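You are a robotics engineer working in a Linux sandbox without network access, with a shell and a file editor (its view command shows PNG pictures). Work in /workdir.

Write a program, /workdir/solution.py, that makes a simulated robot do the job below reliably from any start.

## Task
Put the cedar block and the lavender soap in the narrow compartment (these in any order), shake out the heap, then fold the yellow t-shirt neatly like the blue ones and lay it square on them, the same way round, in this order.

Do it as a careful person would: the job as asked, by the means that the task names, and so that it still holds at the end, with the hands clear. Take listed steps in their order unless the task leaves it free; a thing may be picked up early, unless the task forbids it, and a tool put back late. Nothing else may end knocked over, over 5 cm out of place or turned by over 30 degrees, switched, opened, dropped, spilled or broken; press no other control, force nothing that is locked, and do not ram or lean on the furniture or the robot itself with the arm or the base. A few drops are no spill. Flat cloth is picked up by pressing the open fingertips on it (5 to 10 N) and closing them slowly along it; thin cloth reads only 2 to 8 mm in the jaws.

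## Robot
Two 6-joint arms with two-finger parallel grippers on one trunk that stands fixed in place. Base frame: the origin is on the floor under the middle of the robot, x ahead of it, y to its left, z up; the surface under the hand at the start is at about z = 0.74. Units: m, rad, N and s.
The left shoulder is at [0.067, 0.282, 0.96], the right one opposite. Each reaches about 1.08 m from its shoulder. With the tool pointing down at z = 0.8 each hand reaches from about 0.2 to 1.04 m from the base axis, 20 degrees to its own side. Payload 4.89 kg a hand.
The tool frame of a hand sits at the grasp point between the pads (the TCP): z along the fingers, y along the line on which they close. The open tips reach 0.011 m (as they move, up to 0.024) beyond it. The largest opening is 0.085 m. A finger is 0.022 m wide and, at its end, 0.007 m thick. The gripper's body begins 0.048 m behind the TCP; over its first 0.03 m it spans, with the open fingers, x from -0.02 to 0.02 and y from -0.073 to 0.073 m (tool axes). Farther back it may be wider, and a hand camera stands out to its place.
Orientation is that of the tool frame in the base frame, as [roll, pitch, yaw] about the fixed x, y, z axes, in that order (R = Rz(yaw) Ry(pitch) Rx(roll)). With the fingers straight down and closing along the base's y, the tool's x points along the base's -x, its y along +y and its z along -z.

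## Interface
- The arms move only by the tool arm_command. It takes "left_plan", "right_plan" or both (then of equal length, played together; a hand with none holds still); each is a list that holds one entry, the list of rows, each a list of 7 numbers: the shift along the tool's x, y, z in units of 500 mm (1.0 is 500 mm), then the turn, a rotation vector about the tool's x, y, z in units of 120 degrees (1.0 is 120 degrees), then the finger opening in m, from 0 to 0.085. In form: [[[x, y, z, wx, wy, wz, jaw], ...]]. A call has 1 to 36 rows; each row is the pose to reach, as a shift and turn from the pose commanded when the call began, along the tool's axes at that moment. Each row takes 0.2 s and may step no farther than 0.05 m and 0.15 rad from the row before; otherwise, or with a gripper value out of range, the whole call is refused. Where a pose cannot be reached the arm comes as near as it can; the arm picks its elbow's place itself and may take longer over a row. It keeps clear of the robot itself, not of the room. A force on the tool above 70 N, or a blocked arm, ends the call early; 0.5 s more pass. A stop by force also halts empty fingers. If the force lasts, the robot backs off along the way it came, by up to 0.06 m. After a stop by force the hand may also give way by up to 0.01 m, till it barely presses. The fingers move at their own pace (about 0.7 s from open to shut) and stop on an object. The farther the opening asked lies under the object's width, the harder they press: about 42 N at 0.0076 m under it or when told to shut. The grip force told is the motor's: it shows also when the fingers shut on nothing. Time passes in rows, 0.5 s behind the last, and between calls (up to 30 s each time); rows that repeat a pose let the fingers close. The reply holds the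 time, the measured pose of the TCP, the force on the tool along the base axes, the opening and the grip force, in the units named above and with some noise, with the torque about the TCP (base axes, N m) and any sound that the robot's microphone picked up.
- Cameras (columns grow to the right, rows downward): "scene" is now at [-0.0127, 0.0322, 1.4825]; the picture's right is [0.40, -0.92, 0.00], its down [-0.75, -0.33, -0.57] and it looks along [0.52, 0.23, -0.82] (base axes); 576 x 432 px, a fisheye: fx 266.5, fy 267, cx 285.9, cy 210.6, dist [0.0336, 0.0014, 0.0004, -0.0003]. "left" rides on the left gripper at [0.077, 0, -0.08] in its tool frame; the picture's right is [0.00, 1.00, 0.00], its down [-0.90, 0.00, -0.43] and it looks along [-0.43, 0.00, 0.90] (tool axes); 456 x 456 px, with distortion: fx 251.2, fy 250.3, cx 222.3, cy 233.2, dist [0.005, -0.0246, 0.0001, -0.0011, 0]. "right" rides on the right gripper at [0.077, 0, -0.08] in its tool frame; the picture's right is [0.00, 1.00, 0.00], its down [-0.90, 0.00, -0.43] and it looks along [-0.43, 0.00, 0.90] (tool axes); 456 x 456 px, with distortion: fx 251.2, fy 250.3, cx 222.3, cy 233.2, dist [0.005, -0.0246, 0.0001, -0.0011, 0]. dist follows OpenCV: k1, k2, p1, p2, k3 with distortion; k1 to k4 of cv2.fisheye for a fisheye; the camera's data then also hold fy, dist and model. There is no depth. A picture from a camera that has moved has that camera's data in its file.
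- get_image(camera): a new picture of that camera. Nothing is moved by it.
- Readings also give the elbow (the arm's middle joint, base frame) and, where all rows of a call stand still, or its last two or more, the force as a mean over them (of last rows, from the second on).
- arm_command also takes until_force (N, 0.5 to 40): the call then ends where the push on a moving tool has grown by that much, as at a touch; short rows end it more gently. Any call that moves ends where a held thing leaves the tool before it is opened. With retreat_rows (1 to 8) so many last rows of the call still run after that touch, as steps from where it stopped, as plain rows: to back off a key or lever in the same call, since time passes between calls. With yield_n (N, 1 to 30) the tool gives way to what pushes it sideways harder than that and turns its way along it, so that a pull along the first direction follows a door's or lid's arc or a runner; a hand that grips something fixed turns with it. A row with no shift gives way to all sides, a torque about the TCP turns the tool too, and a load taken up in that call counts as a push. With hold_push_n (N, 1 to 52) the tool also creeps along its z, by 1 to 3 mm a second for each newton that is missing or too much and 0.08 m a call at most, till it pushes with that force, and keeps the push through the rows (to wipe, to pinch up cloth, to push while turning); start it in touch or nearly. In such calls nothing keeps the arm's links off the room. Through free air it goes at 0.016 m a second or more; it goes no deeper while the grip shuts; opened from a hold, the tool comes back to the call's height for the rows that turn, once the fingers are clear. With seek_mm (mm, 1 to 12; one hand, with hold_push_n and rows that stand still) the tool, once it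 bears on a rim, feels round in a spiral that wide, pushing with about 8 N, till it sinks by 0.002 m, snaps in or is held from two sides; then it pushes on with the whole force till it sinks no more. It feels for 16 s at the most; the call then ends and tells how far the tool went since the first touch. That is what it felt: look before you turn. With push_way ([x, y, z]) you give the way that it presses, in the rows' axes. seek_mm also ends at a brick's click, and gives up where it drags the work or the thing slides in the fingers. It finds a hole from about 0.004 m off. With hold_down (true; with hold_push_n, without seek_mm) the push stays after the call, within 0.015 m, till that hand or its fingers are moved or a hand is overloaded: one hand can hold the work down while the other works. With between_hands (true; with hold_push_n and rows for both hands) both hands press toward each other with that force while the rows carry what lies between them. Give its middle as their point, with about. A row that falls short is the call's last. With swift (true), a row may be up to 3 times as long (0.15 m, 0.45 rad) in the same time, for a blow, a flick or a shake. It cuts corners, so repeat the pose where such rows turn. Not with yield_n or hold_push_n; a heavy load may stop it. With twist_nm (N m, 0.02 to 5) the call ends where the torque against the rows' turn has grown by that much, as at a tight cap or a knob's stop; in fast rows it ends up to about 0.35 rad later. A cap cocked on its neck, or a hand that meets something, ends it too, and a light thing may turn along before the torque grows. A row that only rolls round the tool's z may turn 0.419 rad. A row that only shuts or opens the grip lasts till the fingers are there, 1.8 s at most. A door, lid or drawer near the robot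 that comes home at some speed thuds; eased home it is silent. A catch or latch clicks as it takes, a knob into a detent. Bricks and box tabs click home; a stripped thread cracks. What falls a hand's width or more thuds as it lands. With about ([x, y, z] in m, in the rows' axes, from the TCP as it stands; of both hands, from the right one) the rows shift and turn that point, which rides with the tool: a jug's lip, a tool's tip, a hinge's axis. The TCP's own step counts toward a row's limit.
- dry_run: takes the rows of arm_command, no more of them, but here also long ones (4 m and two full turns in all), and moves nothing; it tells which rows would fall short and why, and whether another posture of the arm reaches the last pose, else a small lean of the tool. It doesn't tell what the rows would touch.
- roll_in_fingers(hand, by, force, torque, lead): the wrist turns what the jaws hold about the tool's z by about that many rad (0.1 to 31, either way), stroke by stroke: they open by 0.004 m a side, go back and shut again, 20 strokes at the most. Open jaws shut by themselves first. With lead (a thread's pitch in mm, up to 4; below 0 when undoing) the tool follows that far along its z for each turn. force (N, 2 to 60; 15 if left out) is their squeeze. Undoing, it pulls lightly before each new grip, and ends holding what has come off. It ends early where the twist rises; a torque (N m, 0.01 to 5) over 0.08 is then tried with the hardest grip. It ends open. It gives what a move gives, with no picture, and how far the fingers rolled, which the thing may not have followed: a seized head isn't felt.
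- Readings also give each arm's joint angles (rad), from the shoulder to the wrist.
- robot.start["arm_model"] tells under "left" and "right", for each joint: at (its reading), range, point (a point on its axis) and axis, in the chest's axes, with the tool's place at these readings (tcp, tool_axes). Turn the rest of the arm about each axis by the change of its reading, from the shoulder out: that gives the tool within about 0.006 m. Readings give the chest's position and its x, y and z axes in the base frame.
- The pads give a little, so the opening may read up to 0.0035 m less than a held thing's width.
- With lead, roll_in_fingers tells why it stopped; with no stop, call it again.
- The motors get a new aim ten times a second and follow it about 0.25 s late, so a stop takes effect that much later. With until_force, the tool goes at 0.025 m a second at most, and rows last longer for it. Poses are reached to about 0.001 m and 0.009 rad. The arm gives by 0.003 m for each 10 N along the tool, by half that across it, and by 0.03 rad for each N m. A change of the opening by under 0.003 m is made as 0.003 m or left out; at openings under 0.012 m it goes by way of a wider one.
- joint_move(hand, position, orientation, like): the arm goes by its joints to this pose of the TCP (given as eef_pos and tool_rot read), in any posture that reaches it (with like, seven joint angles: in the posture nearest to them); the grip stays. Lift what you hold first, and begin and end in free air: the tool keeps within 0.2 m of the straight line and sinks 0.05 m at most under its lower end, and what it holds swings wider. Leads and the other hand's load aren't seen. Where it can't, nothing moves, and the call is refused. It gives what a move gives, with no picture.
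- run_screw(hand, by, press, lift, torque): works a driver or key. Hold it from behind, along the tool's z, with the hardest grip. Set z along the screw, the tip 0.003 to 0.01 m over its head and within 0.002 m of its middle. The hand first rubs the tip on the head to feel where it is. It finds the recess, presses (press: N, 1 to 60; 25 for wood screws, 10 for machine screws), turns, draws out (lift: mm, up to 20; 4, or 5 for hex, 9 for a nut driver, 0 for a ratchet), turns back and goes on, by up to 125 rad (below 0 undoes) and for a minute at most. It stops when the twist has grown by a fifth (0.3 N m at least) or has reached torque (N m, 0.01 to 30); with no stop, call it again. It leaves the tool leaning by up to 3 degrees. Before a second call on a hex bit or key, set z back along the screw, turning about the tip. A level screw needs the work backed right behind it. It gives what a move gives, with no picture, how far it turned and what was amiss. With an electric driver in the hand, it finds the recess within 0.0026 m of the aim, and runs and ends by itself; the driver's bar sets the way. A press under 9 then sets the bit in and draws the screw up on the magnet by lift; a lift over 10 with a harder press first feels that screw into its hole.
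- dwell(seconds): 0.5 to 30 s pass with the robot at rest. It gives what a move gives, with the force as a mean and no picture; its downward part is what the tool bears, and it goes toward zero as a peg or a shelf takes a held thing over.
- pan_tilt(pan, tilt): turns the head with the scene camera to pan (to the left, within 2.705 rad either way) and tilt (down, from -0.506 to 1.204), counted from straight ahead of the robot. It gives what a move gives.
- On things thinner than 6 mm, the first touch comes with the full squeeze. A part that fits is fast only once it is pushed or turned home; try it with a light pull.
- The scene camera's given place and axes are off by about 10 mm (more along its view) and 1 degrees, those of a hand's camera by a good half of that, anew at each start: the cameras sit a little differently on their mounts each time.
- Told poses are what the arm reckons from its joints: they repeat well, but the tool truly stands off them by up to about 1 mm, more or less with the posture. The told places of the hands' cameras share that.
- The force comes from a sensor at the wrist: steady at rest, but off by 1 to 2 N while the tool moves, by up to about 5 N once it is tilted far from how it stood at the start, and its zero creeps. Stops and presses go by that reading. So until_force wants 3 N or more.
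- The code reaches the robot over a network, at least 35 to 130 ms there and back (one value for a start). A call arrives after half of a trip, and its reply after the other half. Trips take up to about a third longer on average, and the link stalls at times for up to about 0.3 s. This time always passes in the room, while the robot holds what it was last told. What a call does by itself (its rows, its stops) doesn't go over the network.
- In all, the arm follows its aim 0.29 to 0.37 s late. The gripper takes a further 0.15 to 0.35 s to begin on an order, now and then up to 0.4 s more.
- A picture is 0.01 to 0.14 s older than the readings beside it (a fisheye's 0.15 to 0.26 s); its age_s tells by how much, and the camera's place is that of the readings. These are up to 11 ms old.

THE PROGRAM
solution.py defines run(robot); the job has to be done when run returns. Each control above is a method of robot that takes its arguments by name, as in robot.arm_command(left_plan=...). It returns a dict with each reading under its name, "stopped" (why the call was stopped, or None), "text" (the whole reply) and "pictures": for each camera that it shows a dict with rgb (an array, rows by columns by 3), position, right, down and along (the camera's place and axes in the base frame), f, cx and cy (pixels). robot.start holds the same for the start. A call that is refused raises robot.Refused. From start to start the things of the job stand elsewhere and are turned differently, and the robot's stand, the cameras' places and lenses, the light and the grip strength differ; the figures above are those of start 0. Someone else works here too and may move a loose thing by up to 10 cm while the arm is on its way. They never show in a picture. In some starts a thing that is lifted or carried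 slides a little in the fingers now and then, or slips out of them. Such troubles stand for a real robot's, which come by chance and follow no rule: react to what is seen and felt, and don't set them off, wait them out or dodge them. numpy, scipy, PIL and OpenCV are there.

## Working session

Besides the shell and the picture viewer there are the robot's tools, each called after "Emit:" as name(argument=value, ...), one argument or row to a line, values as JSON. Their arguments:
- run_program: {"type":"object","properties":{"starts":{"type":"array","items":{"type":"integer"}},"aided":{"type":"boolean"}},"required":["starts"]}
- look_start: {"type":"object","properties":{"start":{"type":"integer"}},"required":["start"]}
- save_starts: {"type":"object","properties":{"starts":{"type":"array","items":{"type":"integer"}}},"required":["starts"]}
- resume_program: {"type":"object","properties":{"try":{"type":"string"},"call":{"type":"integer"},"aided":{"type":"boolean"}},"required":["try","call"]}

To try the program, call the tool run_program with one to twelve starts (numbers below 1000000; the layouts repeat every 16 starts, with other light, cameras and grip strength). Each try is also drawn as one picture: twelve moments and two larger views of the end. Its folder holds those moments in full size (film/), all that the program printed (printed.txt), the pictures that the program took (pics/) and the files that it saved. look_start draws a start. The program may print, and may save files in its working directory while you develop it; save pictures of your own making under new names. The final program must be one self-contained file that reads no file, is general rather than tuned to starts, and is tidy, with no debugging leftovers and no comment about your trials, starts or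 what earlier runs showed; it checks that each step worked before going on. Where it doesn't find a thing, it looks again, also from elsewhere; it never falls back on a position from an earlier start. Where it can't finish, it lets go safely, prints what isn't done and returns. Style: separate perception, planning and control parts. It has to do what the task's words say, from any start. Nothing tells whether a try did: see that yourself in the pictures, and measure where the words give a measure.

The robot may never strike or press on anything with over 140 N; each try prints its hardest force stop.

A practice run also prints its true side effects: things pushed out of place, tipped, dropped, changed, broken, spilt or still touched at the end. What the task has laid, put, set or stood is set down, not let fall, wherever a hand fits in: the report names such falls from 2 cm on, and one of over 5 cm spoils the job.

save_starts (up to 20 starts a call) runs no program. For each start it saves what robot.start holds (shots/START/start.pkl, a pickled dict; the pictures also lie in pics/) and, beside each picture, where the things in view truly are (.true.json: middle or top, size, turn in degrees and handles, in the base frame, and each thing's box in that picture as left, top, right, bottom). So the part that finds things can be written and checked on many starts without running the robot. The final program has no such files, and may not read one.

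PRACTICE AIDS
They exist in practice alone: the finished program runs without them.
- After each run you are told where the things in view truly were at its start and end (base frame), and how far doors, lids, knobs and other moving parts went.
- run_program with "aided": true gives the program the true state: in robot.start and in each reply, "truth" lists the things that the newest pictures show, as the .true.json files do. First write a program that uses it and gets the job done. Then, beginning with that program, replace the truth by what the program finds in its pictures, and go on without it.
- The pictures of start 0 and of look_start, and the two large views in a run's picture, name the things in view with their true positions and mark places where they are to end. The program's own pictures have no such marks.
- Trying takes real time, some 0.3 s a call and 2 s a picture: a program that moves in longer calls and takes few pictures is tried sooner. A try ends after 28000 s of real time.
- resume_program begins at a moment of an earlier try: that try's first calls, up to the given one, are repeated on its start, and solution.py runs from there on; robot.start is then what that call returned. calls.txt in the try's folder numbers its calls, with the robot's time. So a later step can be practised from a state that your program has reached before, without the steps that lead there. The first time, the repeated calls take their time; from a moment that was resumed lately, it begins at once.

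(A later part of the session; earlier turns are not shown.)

```bash
cd /workdir/src; cat e_job.py; cat d_ctl.py
```

```text
# ---------------------------------------------------------------------------------------------
# The job
# ---------------------------------------------------------------------------------------------

BLOCKS = ("lavender soap", "cedar block")
MOST_MOVES = 24         # to get the shirt flat


class Job:
    def __init__(self, robot):
        self.arms = Arms(robot)
        self.pictures = robot.start["pictures"]
        self.mount = np.zeros(6)
        self.scene = None
        self.heap = None
        self.blocks = {}
        self.tried_ends = []

    def attempt(self, step, *arguments, tries=TRIES):
        """Runs a step, which looks afresh each time, until it goes through without trouble."""
        for _ in range(tries):
            try:
                return step(*arguments)
            except Trouble as trouble:
                last = trouble
                self.recover(trouble)
        raise last

    def recover(self, trouble):
        print("Trying again:", trouble)
        self.arms.let_go(self.scene)

    # Looking

    def snap(self, point, height, twist=0.0, back=0.0):
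        aside = {} if self.arms.holds("right") else {"right": PARKED["right"]}
        self.arms.travel({"left": viewpoint(point, height, twist, back), **aside})
        return self.arms.picture("left")

    def look(self, point, height, twist=0.0, back=0.0):
        return View(self.snap(point, height, twist, back), self.mount)

    def seek(self, what, finder, point, height):
        """Looks at a point, and from other sides too, until the finder gives something."""
        for higher, twist in ((0, 0), (0.04, -0.9), (0.08, 0.9)):
            found = finder(self.look(point, height + higher, twist))
            if found is not None:
                return found
        raise Trouble(f"{what} cannot be seen")

    def survey(self):
        """Calibrates the left camera and finds the pile, the tray and the table's edge."""
        rough = find_roughly(View(self.pictures["scene"]))
        for pan in (0.0, -0.4, 0.4):
            if rough is None:
                self.arms.travel(PARKED)
                self.arms.turn_head(pan, 0.75)
                rough = find_roughly(View(self.arms.picture("scene")))
        if rough is None:
            raise Trouble("the heap and the pile cannot be seen")
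        heap, pile = rough
        between = (heap + pile) / 2
        stations = [(between, 0.46, 0.3, 0.05), (between, 0.3, 0, 0.22), (heap, 0.36, -1.2, 0.1), (heap, 0.4, 0.9, 0.1),
                    (pile, 0.37, 1.2, 0), (pile, 0.46, 0, 0), (pile, 0.37, -1.2, 0)]
        self.mount = calibrate([self.pictures["left"]] + [self.snap(*station) for station in stations])
        pile = self.see_pile(pile)
        tray, compartment = self.seek("the tray", lambda view: find_tray(view, pile), pile.origin, 0.37)
        edge = self.seek("the table's edge", lambda view: find_table_edge(view, tray), tray.at(-0.36, -0.14), 0.44)
        self.scene = Scene(pile, tray, compartment, edge)

    def see_pile(self, near):
        return self.seek("the blue pile", lambda view: find_pile(view, near), near, 0.37)

    def see_shirt(self, y, height=0.46):
        """The shirt on the table, seen from over a point so far from the table's edge."""
        def finder(view):
            shirt = find_shirt([view], self.scene)
            return shirt and (shirt, view)
        return self.seek("the yellow t-shirt", finder, self.scene.edge.at(-0.39, y), height)

    # The blocks

    def locate_blocks(self, wanted):
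        """Looks over the table and the tray for the blocks, until the wanted one is found."""
        tray = self.scene.tray
        for x, y in ((-0.25, -0.08), (-0.04, -0.1), (-0.38, 0.02), (-0.2, 0.16)):
            view = self.look(tray.at(x, y), 0.34)
            if self.heap is None:
                self.heap = find_shirt([view], self.scene)
            found = {name: find_block(view, name, self.scene, tray.at(x, y), 0.22) for name in BLOCKS}
            self.blocks.update({name: block for name, block in found.items() if block})
            if found[wanted]:
                return
        raise Trouble(f"the {wanted} cannot be seen")

    def measure_block(self, name):
        """Measures a block from straight above."""
        for _ in range(TRIES):
            expected = self.blocks[name].origin
            view = self.look(expected, 0.24, 0.6)
            found = {other: find_block(view, other, self.scene, expected, 0.14) for other in BLOCKS}
            self.blocks.update({other: block for other, block in found.items() if block})
            if not found[name]:
                self.locate_blocks(name)
            elif np.linalg.norm(found[name].origin - expected) < 0.03:
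                break
        return self.blocks[name]

    def grip_block(self, name, grip):
        arms, block = self.arms, self.blocks[name]
        arms.move({"left": grip.aim._replace(tip=grip.aim.tip + 0.11 * UP)},
                  {"left": grip.aim._replace(tip=grip.aim.tip + 0.05 * UP)})
        seen = find_block(View(arms.picture("left"), self.mount), name, self.scene, block.origin, 0.14)
        if seen and np.linalg.norm(seen.origin - block.origin) > 0.006:
            self.blocks[name] = seen
            raise Trouble(f"the {name} has moved")
        if arms.sink("left", grip.aim.tip[2]) > 0.004:
            raise Trouble(f"a finger met something beside the {name}")
        arms.set_jaws({"left": grip.width - 0.015})
        if abs(arms.gap("left") - grip.width) > 0.006:
            arms.set_jaws({"left": grip.aim.opening})
            raise Trouble(f"the fingers did not close on the {name} alone")

    def set_block_down(self, name, grip, place):
        """Carries the held block to its place and lets go of it there, unless it lands on something."""
        arms, floor = self.arms, self.scene.floor_at(place.origin)
        arms.move(*carry_block(grip, arms.aims()["left"].tip, place, self.scene), step=0.035)
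        if arms.sink("left", floor - 0.003) > 0.018:
            return False
        arms.set_jaws({"left": grip.aim.opening})
        arms.move({"left": Aim(arms.aims()["left"].tip + 0.1 * UP)})
        self.blocks[name] = place
        return True

    def stow_block(self, name):
        """Puts a block in the compartment, by way of a free spot if its ends cannot be gripped."""
        scene = self.scene
        for _ in range(TRIES):
            block = self.measure_block(name)
            neighbours = [other for key, other in self.blocks.items() if key != name]
            others = neighbours + ([self.heap] if self.heap else [])
            ends, sides = (block_grip(block, scene, others, lengthwise) for lengthwise in (True, False))
            if in_compartment(block, scene) and (leaves_room(block, scene) or ends.room < 0.002):
                return
            grip = ends if ends.room > min(0.002, sides.room) else sides
            self.grip_block(name, grip)
            places = slots(scene, neighbours) * (grip is ends) + [free_spot(block, scene, others)]
            if not any(self.set_block_down(name, grip, place) for place in places):
                raise Trouble(f"there is no room to set the {name} down")
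        raise Trouble(f"the {name} does not go into the compartment")

    def stow_blocks(self):
        for name in BLOCKS * 2:
            if name not in self.blocks:
                self.attempt(self.locate_blocks, name)
            if not in_compartment(self.blocks[name], self.scene):
                self.attempt(self.stow_block, name, tries=2 * TRIES)

    # The shirt

    def shake_by_ends(self, shirt):
        """Shakes the heap out by two ends. Held by its sleeves it comes to lie with the collar part folded back."""
        arms = self.arms
        heap = find_shirt([self.look(shirt.middle, 0.36, -1.0, 0.12), self.look(shirt.middle, 0.36)], self.scene)
        if heap is None:
            raise Trouble("the heap cannot be seen")
        grips = end_grips(heap, self.tried_ends, self.scene.tray)
        self.tried_ends.append([grips[hand].tip for hand in HANDS])
        arms.pinch(grips)
        arms.carry([shifted(arms.aims(), 0.08 * UP - 0.02 * BASE.ex), hang_by_ends(arms.aims())])
        arms.spread(SLEEVE_SPAN - 0.06)
        arms.carry(shake(arms.aims(), 0.08), swift=True)
        span = arms.spread(SLEEVE_SPAN)
        arms.carry(lay_from_ends(arms.aims(), span, self.scene.tray))
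        arms.release(0.03, -0.02 * BASE.ex + 0.02 * UP)

    def shake_by_side(self, outline, turn_over):
        """Shakes the shirt by its near side and lays it along the table's edge."""
        arms, edge = self.arms, self.scene.edge
        hold = SideHold(outline, edge)
        arms.pinch(pinch_aims(hold.pinches, self.scene.tray))
        arms.carry([shifted(arms.aims(), 0.08 * UP), hold.hang()])
        span = arms.spread(SIDE_SPAN)
        arms.carry(shake(arms.aims(), 0.1), swift=True)
        if turn_over:
            arms.carry(hold.lay_turned(span))
            arms.release(0.04, 0.02 * UP)
        else:
            arms.carry(hold.lay(span))
            arms.draw("right", SIDE_STRETCH * edge.ex)
            arms.release(0.045, -0.02 * edge.ey + 0.008 * UP)

    def stroke_smooth(self, outline):
        """Strokes a pleat out from between the hem and a shoulder."""
        presses, ways = smoothing_stroke(outline, self.scene.edge)
        self.arms.stroke(pinch_aims(presses, self.scene.tray), ways)

    def shake_out(self):
        """Works on the shirt until it lies open, smooth and face down along the table's edge."""
        moves, self.tried_ends = ["failed"], []
        while len(moves) < MOST_MOVES:
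            try:
                shirt, view = self.see_shirt(0.21, 0.47)
                outline = Outline(shirt, self.scene.edge)
                move = next_move(outline, find_print(view, shirt) is not None, moves)
                if move is None:
                    return
                if move == "ends":
                    self.shake_by_ends(shirt)
                elif move == "stroke":
                    self.stroke_smooth(outline)
                else:
                    self.shake_by_side(outline, move == "turn")
                moves.append(move)
            except Trouble as trouble:
                self.recover(trouble)
                moves.append("failed")
        raise Trouble("the shirt does not come to lie flat")

    def fold_side(self, side):
        """Turns the near (-1) or the far (1) side, with its sleeve, onto the back, and trims that fold.

        The near side is first drawn to the table's edge, which brings the far side within reach.
        """
        arms, edge = self.arms, self.scene.edge
        outline = Outline(self.see_shirt(0.175 - 0.025 * side, 0.44)[0], edge)
        narrowest, widest = (0.26, 0.35) if side < 0 else (0.19, 0.285)
        if outline.width(0.1) < narrowest and outline.is_straight(side):
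            return      # it fell into place when it slipped
        outline.expect(narrowest, widest).centre_on_neck({side, 1})
        frame = outline.frame if side > 0 else fold_line_on_edge(outline, edge)
        pinches, places = flap_pinches(outline, side)
        grips = pinch_aims(pinches, self.scene.tray)
        draw, over = fold_flap(grips, places, frame, side)
        arms.pinch(grips)
        arms.carry([shifted(arms.aims(), 0.015 * UP)] + draw, step=0.025)
        arms.carry(over)
        inward = -side * frame.ey
        arms.release(0.04, 0.03 * inward + 0.008 * UP, ["left"])
        shirt = find_shirt([self.look(frame.at(0.3, side * 0.12), 0.36)], self.scene)
        excess = shoulder_width(shirt, frame, side) - SHOULDER if shirt else 0
        if excess > 0.002:
            sleeve = arms.aims()["right"].tip
            pulled = sleeve + min(2 * excess, 0.07) * inward
            arms.move({"right": Aim((sleeve + pulled) / 2 + 0.012 * UP)}, {"right": Aim(pulled)}, step=0.015)
        arms.release(0.04, 0.03 * inward + 0.008 * UP, ["right"])

    def lay_strip(self):
        """Folds the shirt in two onto the pile."""
        self.scene = self.scene._replace(pile=self.see_pile(self.scene.pile.origin))
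        arms, pile = self.arms, self.scene.pile
        outline = Outline(self.see_shirt(0.13, 0.42)[0], self.scene.edge)
        strip = Strip(outline.expect(0.11, 0.22).centre_on_sides())
        arms.pinch(strip.grips)
        arms.carry(strip.hang(pile))
        arms.carry(strip.lay_lower_half(pile))
        arms.carry(strip.lay_upper_half(pile))
        arms.release(0.04, 0.035 * pile.ey)

    def clear_pile(self):
        """Takes the shirt back to the table if it lies on the pile."""
        arms, pile = self.arms, self.scene.pile
        packet = find_packet(self.look(pile.origin, 0.4), pile)
        if packet and np.mean(pile.distance(packet.cells) < 0) * packet.area > 0.006:
            arms.pinch(packet_grips(packet, pile))
            arms.carry([shifted(arms.aims(), 0.46 * UP)], step=0.03)
            arms.let_go(self.scene)

    def fold_shirt(self):
        """Shakes the shirt out, folds it onto the pile and measures how it lies there."""
        self.attempt(self.clear_pile)
        self.shake_out()
        for side in (-1, 1):
            self.attempt(self.fold_side, side, tries=3)
        self.attempt(self.lay_strip, tries=3)
        faults = packet_faults(self.look(self.scene.pile.origin, 0.4), self.scene.pile)
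        if faults:
            raise Trouble("the folded shirt " + " and ".join(faults))


def run(robot):
    job = Job(robot)
    steps = [("find the things", lambda: job.attempt(job.survey)),
             ("put the block and the soap in the narrow compartment", job.stow_blocks),
             ("shake out the t-shirt, fold it neatly and lay it square on the pile", lambda: job.attempt(job.fold_shirt)),
             ("take the hands away", lambda: job.arms.travel(PARKED))]
    for index, (_, step) in enumerate(steps):
        try:
            step()
        except Trouble as trouble:
            print(f"Stopped: {trouble}. Not done:", "; ".join(name for name, _ in steps[index:]))
            with contextlib.suppress(Trouble):
                job.arms.let_go(job.scene)
            return
    print("Done.")
# ---------------------------------------------------------------------------------------------
# Control
# ---------------------------------------------------------------------------------------------

class Arms:
    """Moves the hands, and tells by Trouble when a move did not go as asked."""

    def __init__(self, robot):
        self.robot = robot
        self.state = dict(robot.start)
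        self.opening = {hand: min(OPEN, self.gap(hand)) for hand in HANDS}

    def gap(self, hand):
        return self.state[hand + "_finger_gap"]

    def holds(self, hand):
        return self.gap(hand) > 0.0012 and self.opening[hand] < max(self.gap(hand) - 0.006, 0.001)

    def aims(self):
        """Where the hands are now."""
        aims = {}
        for hand in HANDS:
            axes = Rotation.from_euler("xyz", self.state[hand + "_tool_rot"]).as_matrix()
            aims[hand] = Aim(self.state[hand + "_eef_pos"] + TIP * axes[:, 2], axes, self.opening[hand])
        return aims

    def picture(self, camera):
        reply = self.robot.get_image(camera=camera)
        self.state.update(reply)
        return reply["pictures"][camera]

    def turn_head(self, pan, tilt):
        self.state.update(self.robot.pan_tilt(pan=pan, tilt=tilt))

    @staticmethod
    def command(now, aim):
        shift = (aim.tip - TIP * aim.axes[:, 2]) - (now.tip - TIP * now.axes[:, 2])
        twist = Rotation.from_matrix(now.axes.T @ aim.axes).as_rotvec()
        return [*map(float, shift @ now.axes / 0.5), *map(float, twist / np.radians(120)),
                float(np.clip(aim.opening, 0, OPEN))]

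    def play(self, rows, hands, **options):
        """Sends rows to the robot; returns why it stopped early, or None."""
        for first in range(0, len(rows), 36):
            now, part = self.aims(), rows[first:first + 36]
            plans = {hand + "_plan": [[self.command(now[hand], row[hand]) for row in part]] for hand in hands}
            try:
                self.state.update(self.robot.arm_command(**plans, **options))
            except self.robot.Refused as refusal:
                raise Trouble(f"a move was refused ({refusal})")
            self.opening.update({hand: part[-1][hand].opening for hand in hands})
            if self.state["stopped"]:
                return self.state["stopped"]
        return None

    def move(self, *legs, step=STEP, swift=False):
        rows = rows_through(self.aims(), legs, step, swift)
        if least_room(rows) < 0:
            raise Trouble("the hands would meet")
        hands = [hand for hand in HANDS if any(hand in leg for leg in legs)]
        stopped = self.play(rows, hands, **({"swift": True} if swift else {}))
        if stopped:
            raise Trouble(stopped)
        if any(np.linalg.norm(self.aims()[hand].tip - rows[-1][hand].tip) > 0.025 for hand in hands):
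            raise Trouble("a hand did not get to its place")

    def travel(self, goals):
        self.move(*free_way(self.aims(), goals))

    def sink(self, hand, height, force=6):
        """Lowers a hand until it touches; returns how far above the height it came to rest."""
        now = self.aims()
        rows = rows_through(now, [{hand: Aim(at_height(now[hand].tip, height))}], 0.004)
        stopped = self.play(rows, [hand], until_force=force)
        if stopped and "left the tool" in stopped:
            raise Trouble(stopped)
        return self.aims()[hand].tip[2] - height

    def set_jaws(self, openings):
        self.move({hand: Aim(opening=opening) for hand, opening in openings.items()})

    def push_through(self, rows, force):
        stopped = self.play(rows, HANDS, hold_push_n=force)
        if stopped:
            raise Trouble(stopped)

    def press(self, aims, force):
        """Brings both hands' fingertips down on the cloth."""
        self.travel(hovering(aims))
        self.move(shifted(aims, 0.05 * UP), aims)
        self.push_through([self.aims()] * 6, force)

    def pinch(self, grips):
        """Presses both hands' open fingertips on the cloth and closes them along it."""
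        self.press(grips, 7)
        self.push_through([{hand: aim._replace(opening=0.0) for hand, aim in self.aims().items()}], 7)
        self.check_hold()

    def stroke(self, aims, ways):
        """Presses both hands' fingertips on the cloth, slides them along it and lifts them."""
        self.press(aims, 5)
        now = self.aims()
        rows = rows_through(now, [{hand: Aim(now[hand].tip + ways[hand]) for hand in HANDS}], 0.008)
        self.push_through(rows + rows[-1:], 5)
        self.move(shifted(self.aims(), 0.1 * UP))

    def check_hold(self):
        for hand in HANDS:
            if not self.holds(hand):
                raise Trouble(f"the {hand} hand holds no cloth")

    def carry(self, legs, **options):
        self.move(*legs, **options)
        self.check_hold()

    def draw(self, hand, way):
        """Moves one hand along a way, but no farther than the cloth gives; returns whether it pulled."""
        now = self.aims()
        stopped = self.play(rows_through(now, [{hand: Aim(now[hand].tip + way)}], 0.005), [hand], until_force=3)
        if stopped and "left the tool" in stopped:
            raise Trouble(stopped)
        self.check_hold()
        return bool(stopped)

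    def spread(self, span):
        """Moves the right hand so far from the left, or until the cloth is nearly taut; returns their distance."""
        def between():
            return self.aims()["right"].tip - self.aims()["left"].tip
        if self.draw("right", span * unit(between()) - between()):
            self.move({"right": Aim(self.aims()["right"].tip - 0.025 * unit(between()))})
        return np.linalg.norm(between())

    def release(self, opening, away, hands=HANDS):
        """Opens hands and draws them off the cloth, first along it and then upward."""
        self.move({hand: Aim(self.aims()[hand].tip + 0.004 * UP, None, opening) for hand in hands})
        now = {hand: self.aims()[hand] for hand in hands}
        self.move(shifted(now, away), shifted(now, away + 0.08 * UP))

    def let_go(self, scene):
        """Sets down whatever the hands still hold and raises them."""
        holding = [hand for hand in HANDS if self.holds(hand)]
        cloth = [hand for hand in holding if self.gap(hand) < 0.015]
        if cloth:
            self.play(rows_through(self.aims(), set_cloth_down(self.aims(), cloth, scene)), HANDS)
        for hand in set(holding) - set(cloth):
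            self.sink(hand, TABLE)
        now = {hand: aim._replace(opening=min(OPEN, max(self.gap(hand) + 0.012, 0.04)))
               for hand, aim in self.aims().items()}
        raised = {hand: aim._replace(tip=at_height(aim.tip, max(aim.tip[2], 0.92))) for hand, aim in now.items()}
        for leg in (now, raised):
            self.play(rows_through(self.aims(), [leg]), HANDS)
```

```bash
cd /workdir/src; sed -n 250,315p c_plan.py; cat hook.py; cat variants.py; cat build.sh
```

```text
        fingers = jaws.at(ahead + np.stack([along, -along]), aside + np.stack([across, across]))
        room = room_at(fingers, block, scene, others).min()
        heading = scene.tray.angle + np.pi / 2 + wrap(jaws.angle - scene.tray.angle, np.pi)
        aim = Aim(jaws.at(ahead, aside, scene.floor_at(block.origin) + 0.001), tool(heading), opening)
        grip = Grip(room, aim, width, -aside * jaws.ey, np.pi / 2 if lengthwise else np.pi)
        grips.append((min(room, 0.008) - 0.2 * (abs(ahead) + abs(aside)), grip))
    return max(grips, key=lambda entry: entry[0])[1]


def free_spot(block, scene, others):
    """The nearest place on the table where a block can be gripped any way round."""
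    spots = Grid(scene.edge, (-0.42, -0.19), (0.06, 0.16), 0.01).points(TABLE).reshape(-1, 3)
    room = np.min([thing.distance(spots) for thing in [scene.tray, *others]], axis=0)
    spot = spots[np.argmax(10 * np.minimum(room, 0.065) - np.linalg.norm(spots - block.at(), axis=1))]
    return Frame(spot, scene.tray.angle, block.size)


def slots(scene, blocks):
    """The places at the two ends of the narrow compartment, the one farther from other blocks first."""
    inside = [block for block in blocks if scene.compartment.distance(block.origin) < 0]
    ends = [Frame(scene.compartment.at(x), scene.tray.angle) for x in (0.055, -0.055)]
    return sorted(ends, key=lambda end: -min((block.distance(end.origin) for block in inside), default=0))


def carry_block(grip, tip, place, scene):
    """Legs that bring the held block over its place, entering the tray along the narrow compartment."""
    axes = tool(place.angle + grip.twist)
    start = at_height(tip, max(CARRY_HEIGHT, tip[2] + 0.011))
    over = at_height(place.origin - axes @ grip.aim.axes.T @ grip.offset, start[2])
    legs = [Aim(start)]
    if scene.tray.distance(start) > 0 > scene.tray.distance(over):
        gate = np.clip(scene.compartment.local(start)[0], -0.2, -0.17)
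        legs.append(Aim(scene.compartment.at(gate, 0, CARRY_HEIGHT), axes))
    return [{"left": aim} for aim in legs + [Aim(over, axes)]]


# ---------------------------------------------------------------------------------------------
# Planning: the shirt
# ---------------------------------------------------------------------------------------------

LAID = TABLE + 0.011    # height of the fingertips when they let go of cloth on the table
SLEEVE_SPAN = 0.43      # between the hands that hold the shirt by its sleeves
SIDE_SPAN = 0.3         # between the hands that hold it by hem and sleeve: a little slack
SIDE_STRETCH = 0.028    # taken up again once it lies
FLAT = 0.008            # the length that pleats may take from a shirt that counts as smooth
FOLD_AT = (0.082, 0.106)    # where the sides are turned, from the axis: at the hem and at the shoulders
SHOULDER = 0.04         # from the neckline's tip to the fold beside it
CORNER_OPENING = 0.044  # of the fingers that pinch the folded shoulders
CORNER_DEPTH = 0.032    # of the lower finger, from the shoulder's edge
NARROW = YAW = LEAN = 0
SPREAD = 1.04           # of the held shoulders, to keep the cloth between them straight


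def shake(aims, height, strokes=3):
    """Swift legs that toss what hangs from the hands."""
    return [shifted(aims, height * UP), aims] * strokes + [aims] * 2


def next_move(outline, front_showing, done):
    """What brings the shirt nearer to lying open, smooth and face down after these moves; None once it does."""
    last = done[-1]
    since = list(itertools.takewhile(lambda move: move != "ends", done[::-1]))
    if outline.blob.area < 0.07 or outline.lies_askew() or (last in ("ends", "failed") and not outline.shows_hem()):
        return "ends"
    again = "side" if since.count("side") < 3 and since.count("failed") < 3 else "ends"
    if last in ("ends", "failed", "turn"):


# ======== development hook (not part of the final program) ========
import time as _time, traceback as _tb, sys as _sys, builtins as _b
np.set_printoptions(precision=3, suppress=True, linewidth=200)
_t0 = _time.time()
def log(*a):
    with open('log.txt', 'a') as f: _b.print(*a, file=f)
def print(*a): log('PRINT', *a); _b.print(*a)
_J = {}
def _wrap(cls, name, after=None, before=None):
    f = getattr(cls, name)
    def g(self, *a, **k):
        if before: before(self, *a, **k)
        r = f(self, *a, **k)
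        if after: after(self, r, *a, **k)
        return r
    setattr(cls, name, g)
def _caller():
    return '/'.join(f.name for f in _tb.extract_stack() if hasattr(Job, f.name) and f.name not in ('attempt', '__init__', 'snap', 'look', 'seek'))
def _played(self, r, rows, hands, **o):
    s = self.state; c = _caller()
    if 'survey' in c and not r: return
    extra = [l[:160] for l in s['text'].split('\n') if not l.startswith(('left_', 'right_', 'chest', 'head', 'clock', 'stops so')) and 'allow a turn' not in l and l]
    log(f"t={s['clock']:.1f} real={_time.time()-_t0:.0f} {c.split('/')[-1]} n={len(rows)}", o, *[f"{h[0]}:{self.aims()[h].tip} F{np.round(s[h+'_wrist_force'],0)} gap {s[h+'_finger_gap']:.4f}" for h in hands], r or '', extra or '')
_wrap(Arms, 'play', _played)
def _shirt(self, r, cam):
    sc = _J['job'].scene
    for t in self.state.get('truth', []):
        if t['name'] == 'yellow t-shirt' and sc and 'stow' not in _caller():
            F = sc.pile if sc.tray.distance(np.array(t['centre'])) < 0 else sc.edge
            log('   TRUE', _caller().split('/')[-1], *[np.r_[F.local(np.array(p)), p[2]] for p in t['own_corners'] + [t['neck']]], 'open', t['lies_open'], 'top', t['top_z'], 'corners', *F.local(np.array(t['corners']))); break
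_wrap(Arms, 'picture', _shirt)
def _outline(o, r, *a):
    e = _J['job'].scene.edge
    log('   OUTLINE', _caller().split('/')[-1], 'hem', e.local(o.frame.origin), 'ang %.1f len %.3f area %.4f neck %s' % (np.degrees(wrap(o.frame.angle - e.angle)), o.length, o.blob.area, o.neck is not None and o.frame.local(o.neck)),
        *[np.array([o.side(x, s) for x in np.arange(0.02, o.length - 0.02, 0.04)]) for s in (-1, 1)])
_wrap(Outline, '__init__', _outline); _wrap(Outline, 'centre_on_neck', _outline); _wrap(Outline, 'centre_on_sides', _outline)
_wrap(Arms, 'spread', lambda self, r, *a: log('   SPAN %.3f' % r))
_pf = packet_faults
FAULT = 0
def packet_faults(view, pile):
    global FAULT
    r = _pf(view, pile); p = find_packet(view, pile)
    if p:
        x, y = pile.local(p.outline).T
        print('Edges', np.array([x.min(), x.max(), y.min(), y.max()]), 'pile', pile.size)
    if FAULT: FAULT -= 1; return r + ['FORCED']
    return r
_lr = Arms.play
def _room(self, rows, hands, **o):
    g = least_room(rows)
    if g < 0.03: log('   ROOM %.3f' % g, _caller().split('/')[-1])
_wrap(Arms, 'play', None, _room)
_nm = next_move
def next_move(o, front, done):
    r = _nm(o, front, done); _J['done'] = done
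    try: log('   MOVE', r, 'area %.3f len %.3f short %.3f %.3f hem %s front %s neck %s' % (o.blob.area, o.length, o.shortfall(-1), o.shortfall(1), o.shows_hem(), front, o.neck is not None))
    except Trouble: log('   MOVE', r)
    if DIAG and done[1:] == ['ends']: r = 'ends'
    if r is None: _b.print('moves', *done[1:])
    return r
FLIP = False
_wrap(Job, 'shake_out', None, lambda self: self.arms.turn_head(0.05, 0.7))
_pa = pinch_aims
def pinch_aims(p, tray):
    r = _pa(p, tray); e = _J['job'].scene.edge
    log('   PINCH', *[f"{h} {e.local(p[h].point)} twist {wrap(lean_and_heading(h, r[h])[1] - p[h].heading):.2f} tilt {np.linalg.norm(lean_and_heading(h, r[h])[0]):.2f}" for h in HANDS]); return r
_carry = Arms.carry
def _carried(self, legs, **o):
    global SLIP
    c = _caller()
    if SLIP and SLIP[0] in c:
        SLIP = (*SLIP[:2], SLIP[2] - 1)
        if SLIP[2] == 0:
            hand, SLIP = SLIP[1], None
            self.move(*legs[:len(legs) // 2 + 1], **o)
            self.set_jaws({hand: 0.03}); self.move({hand: Aim(self.aims()[hand].tip + 0.03 * UP)}); self.set_jaws({hand: 0.0}); self.check_hold()
    _carry(self, legs, **o)
    if 'lay_strip' in c and len(legs) == 11 and RELAY:
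        for v in [None] + RELAY:
            if v is not None:
                _carry(self, legs[-2::-1] + legs[:1])
                globals().update({**dict(NARROW=0, YAW=0, LEAN=0), **v})
                legs = _J['strip'].lay_upper_half(_J['job'].scene.pile)
                _carry(self, legs)
            log('   RELAY', v); self.picture('left'); self.picture('right')
    elif 'lay_strip' in c or 'clear_pile' in c: self.picture('scene')
RELAY = []
_wrap(Strip, '__init__', lambda self, r, *a: _J.update(strip=self))
class Cut(Exception): pass
def _cap(self, *a, **k):
    if self.state['clock'] > CAP: raise Cut()
CAP = 720
_wrap(Arms, 'play', None, _cap)
_le = likely_ends
DIAG = 0
def likely_ends(shirt):
    global DIAG
    r = _le(shirt)
    if DIAG and shirt.area > 0.05:
        DIAG = 0; e = _J['job'].scene.edge; l = e.local(shirt.outline)
        a, b = shirt.outline[np.argmin(l[:, 0] + l[:, 1])], shirt.outline[np.argmax(l[:, 0] + l[:, 1])]
        r = [sorted([a + 0.025 * unit(b - a), b + 0.025 * unit(a - b)], key=lambda p: -p[1])] + r
    return r
SLIP = None
Arms.carry = _carried
def _keep(self, r):
    import pickle
    pickle.dump({'mount': self.mount, **{k: (f.origin, f.angle, f.size) for k, f in self.scene._asdict().items()}}, open('scene.pkl', 'wb'))
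_wrap(Job, 'survey', _keep)
_wrap(Job, '__init__', lambda self, r, robot: _J.update(job=self))
_wrap(Job, 'grip_block', None, lambda self, name, g: log('   GRIP', name, self.blocks[name].origin, self.blocks[name].size, 'room %.3f width %.3f' % (g.room, g.width), g.offset))
_run = run
def layout(robot):
    x = np.array(robot.start['left_eef_pos'][:2] + robot.start['right_eef_pos'][:2]) if isinstance(robot.start['left_eef_pos'], list) else np.r_[robot.start['left_eef_pos'][:2], robot.start['right_eef_pos'][:2]]
    heap, pile = find_roughly(View(robot.start['pictures']['scene']))
    for t in robot.start.get('truth', []):
        if t['name'] == 'wardrobe tray':
            return int(np.argmin(np.linalg.norm(np.array([(0.493,-0.192),(0.459,-0.234),(0.453,-0.233),(0.563,-0.12),(0.636,-0.125),(0.523,-0.163),(0.577,-0.055),(0.569,-0.212),(0.55,-0.017),(0.564,-0.043),(0.488,-0.127),(0.535,-0.153),(0.588,-0.123),(0.629,-0.127),(0.497,-0.123),(0.493,-0.112)]) - t['centre'][:2], axis=1)))
VARIANTS = {}
def run(robot):
    v = VARIANTS.get(layout(robot), {}); globals().update(v); log('VARIANT', v)
    try: _run(robot)
    except Cut: _b.print('CUT', *_J.get('done', []))
    except Exception:
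        log(_tb.format_exc()); _b.print('EXC', _tb.format_exc()[-300:])
    _J['job'].arms.picture('scene')
_V=[{}, dict(NARROW=0.2), dict(NARROW=0.35), dict(YAW=0.5), dict(YAW=-0.5), dict(LEAN=0.4)]
def _R(*o): return dict(RELAY=[_V[i] for i in o])
VARIANTS = {0: dict(SLIP=("fold_side","right",2)), 1: _R(0,3,4,5,2,1), 2: _R(4,1,0,5,3,2), 3: dict(DIAG=1), 4: _R(2,0,5,1,4,3), 6: dict(SLIP=("lay_strip","right",3)), 7: dict(FAULT=1),
  9: _R(3,2,4,0,1,5), 10: _R(5,4,2,3,0,1), 13: dict(DIAG=1), 14: _R(1,5,0,4,3,2), 15: _R(4,2,1,5,0,3)}
cd /workdir/src
if [ "$1" = final ]; then cat a_head.py b_see.py c_plan.py d_ctl.py e_job.py > ../solution.py; else cat a_head.py b_see.py c_plan.py d_ctl.py e_job.py hook.py variants.py > ../solution.py; fi
```

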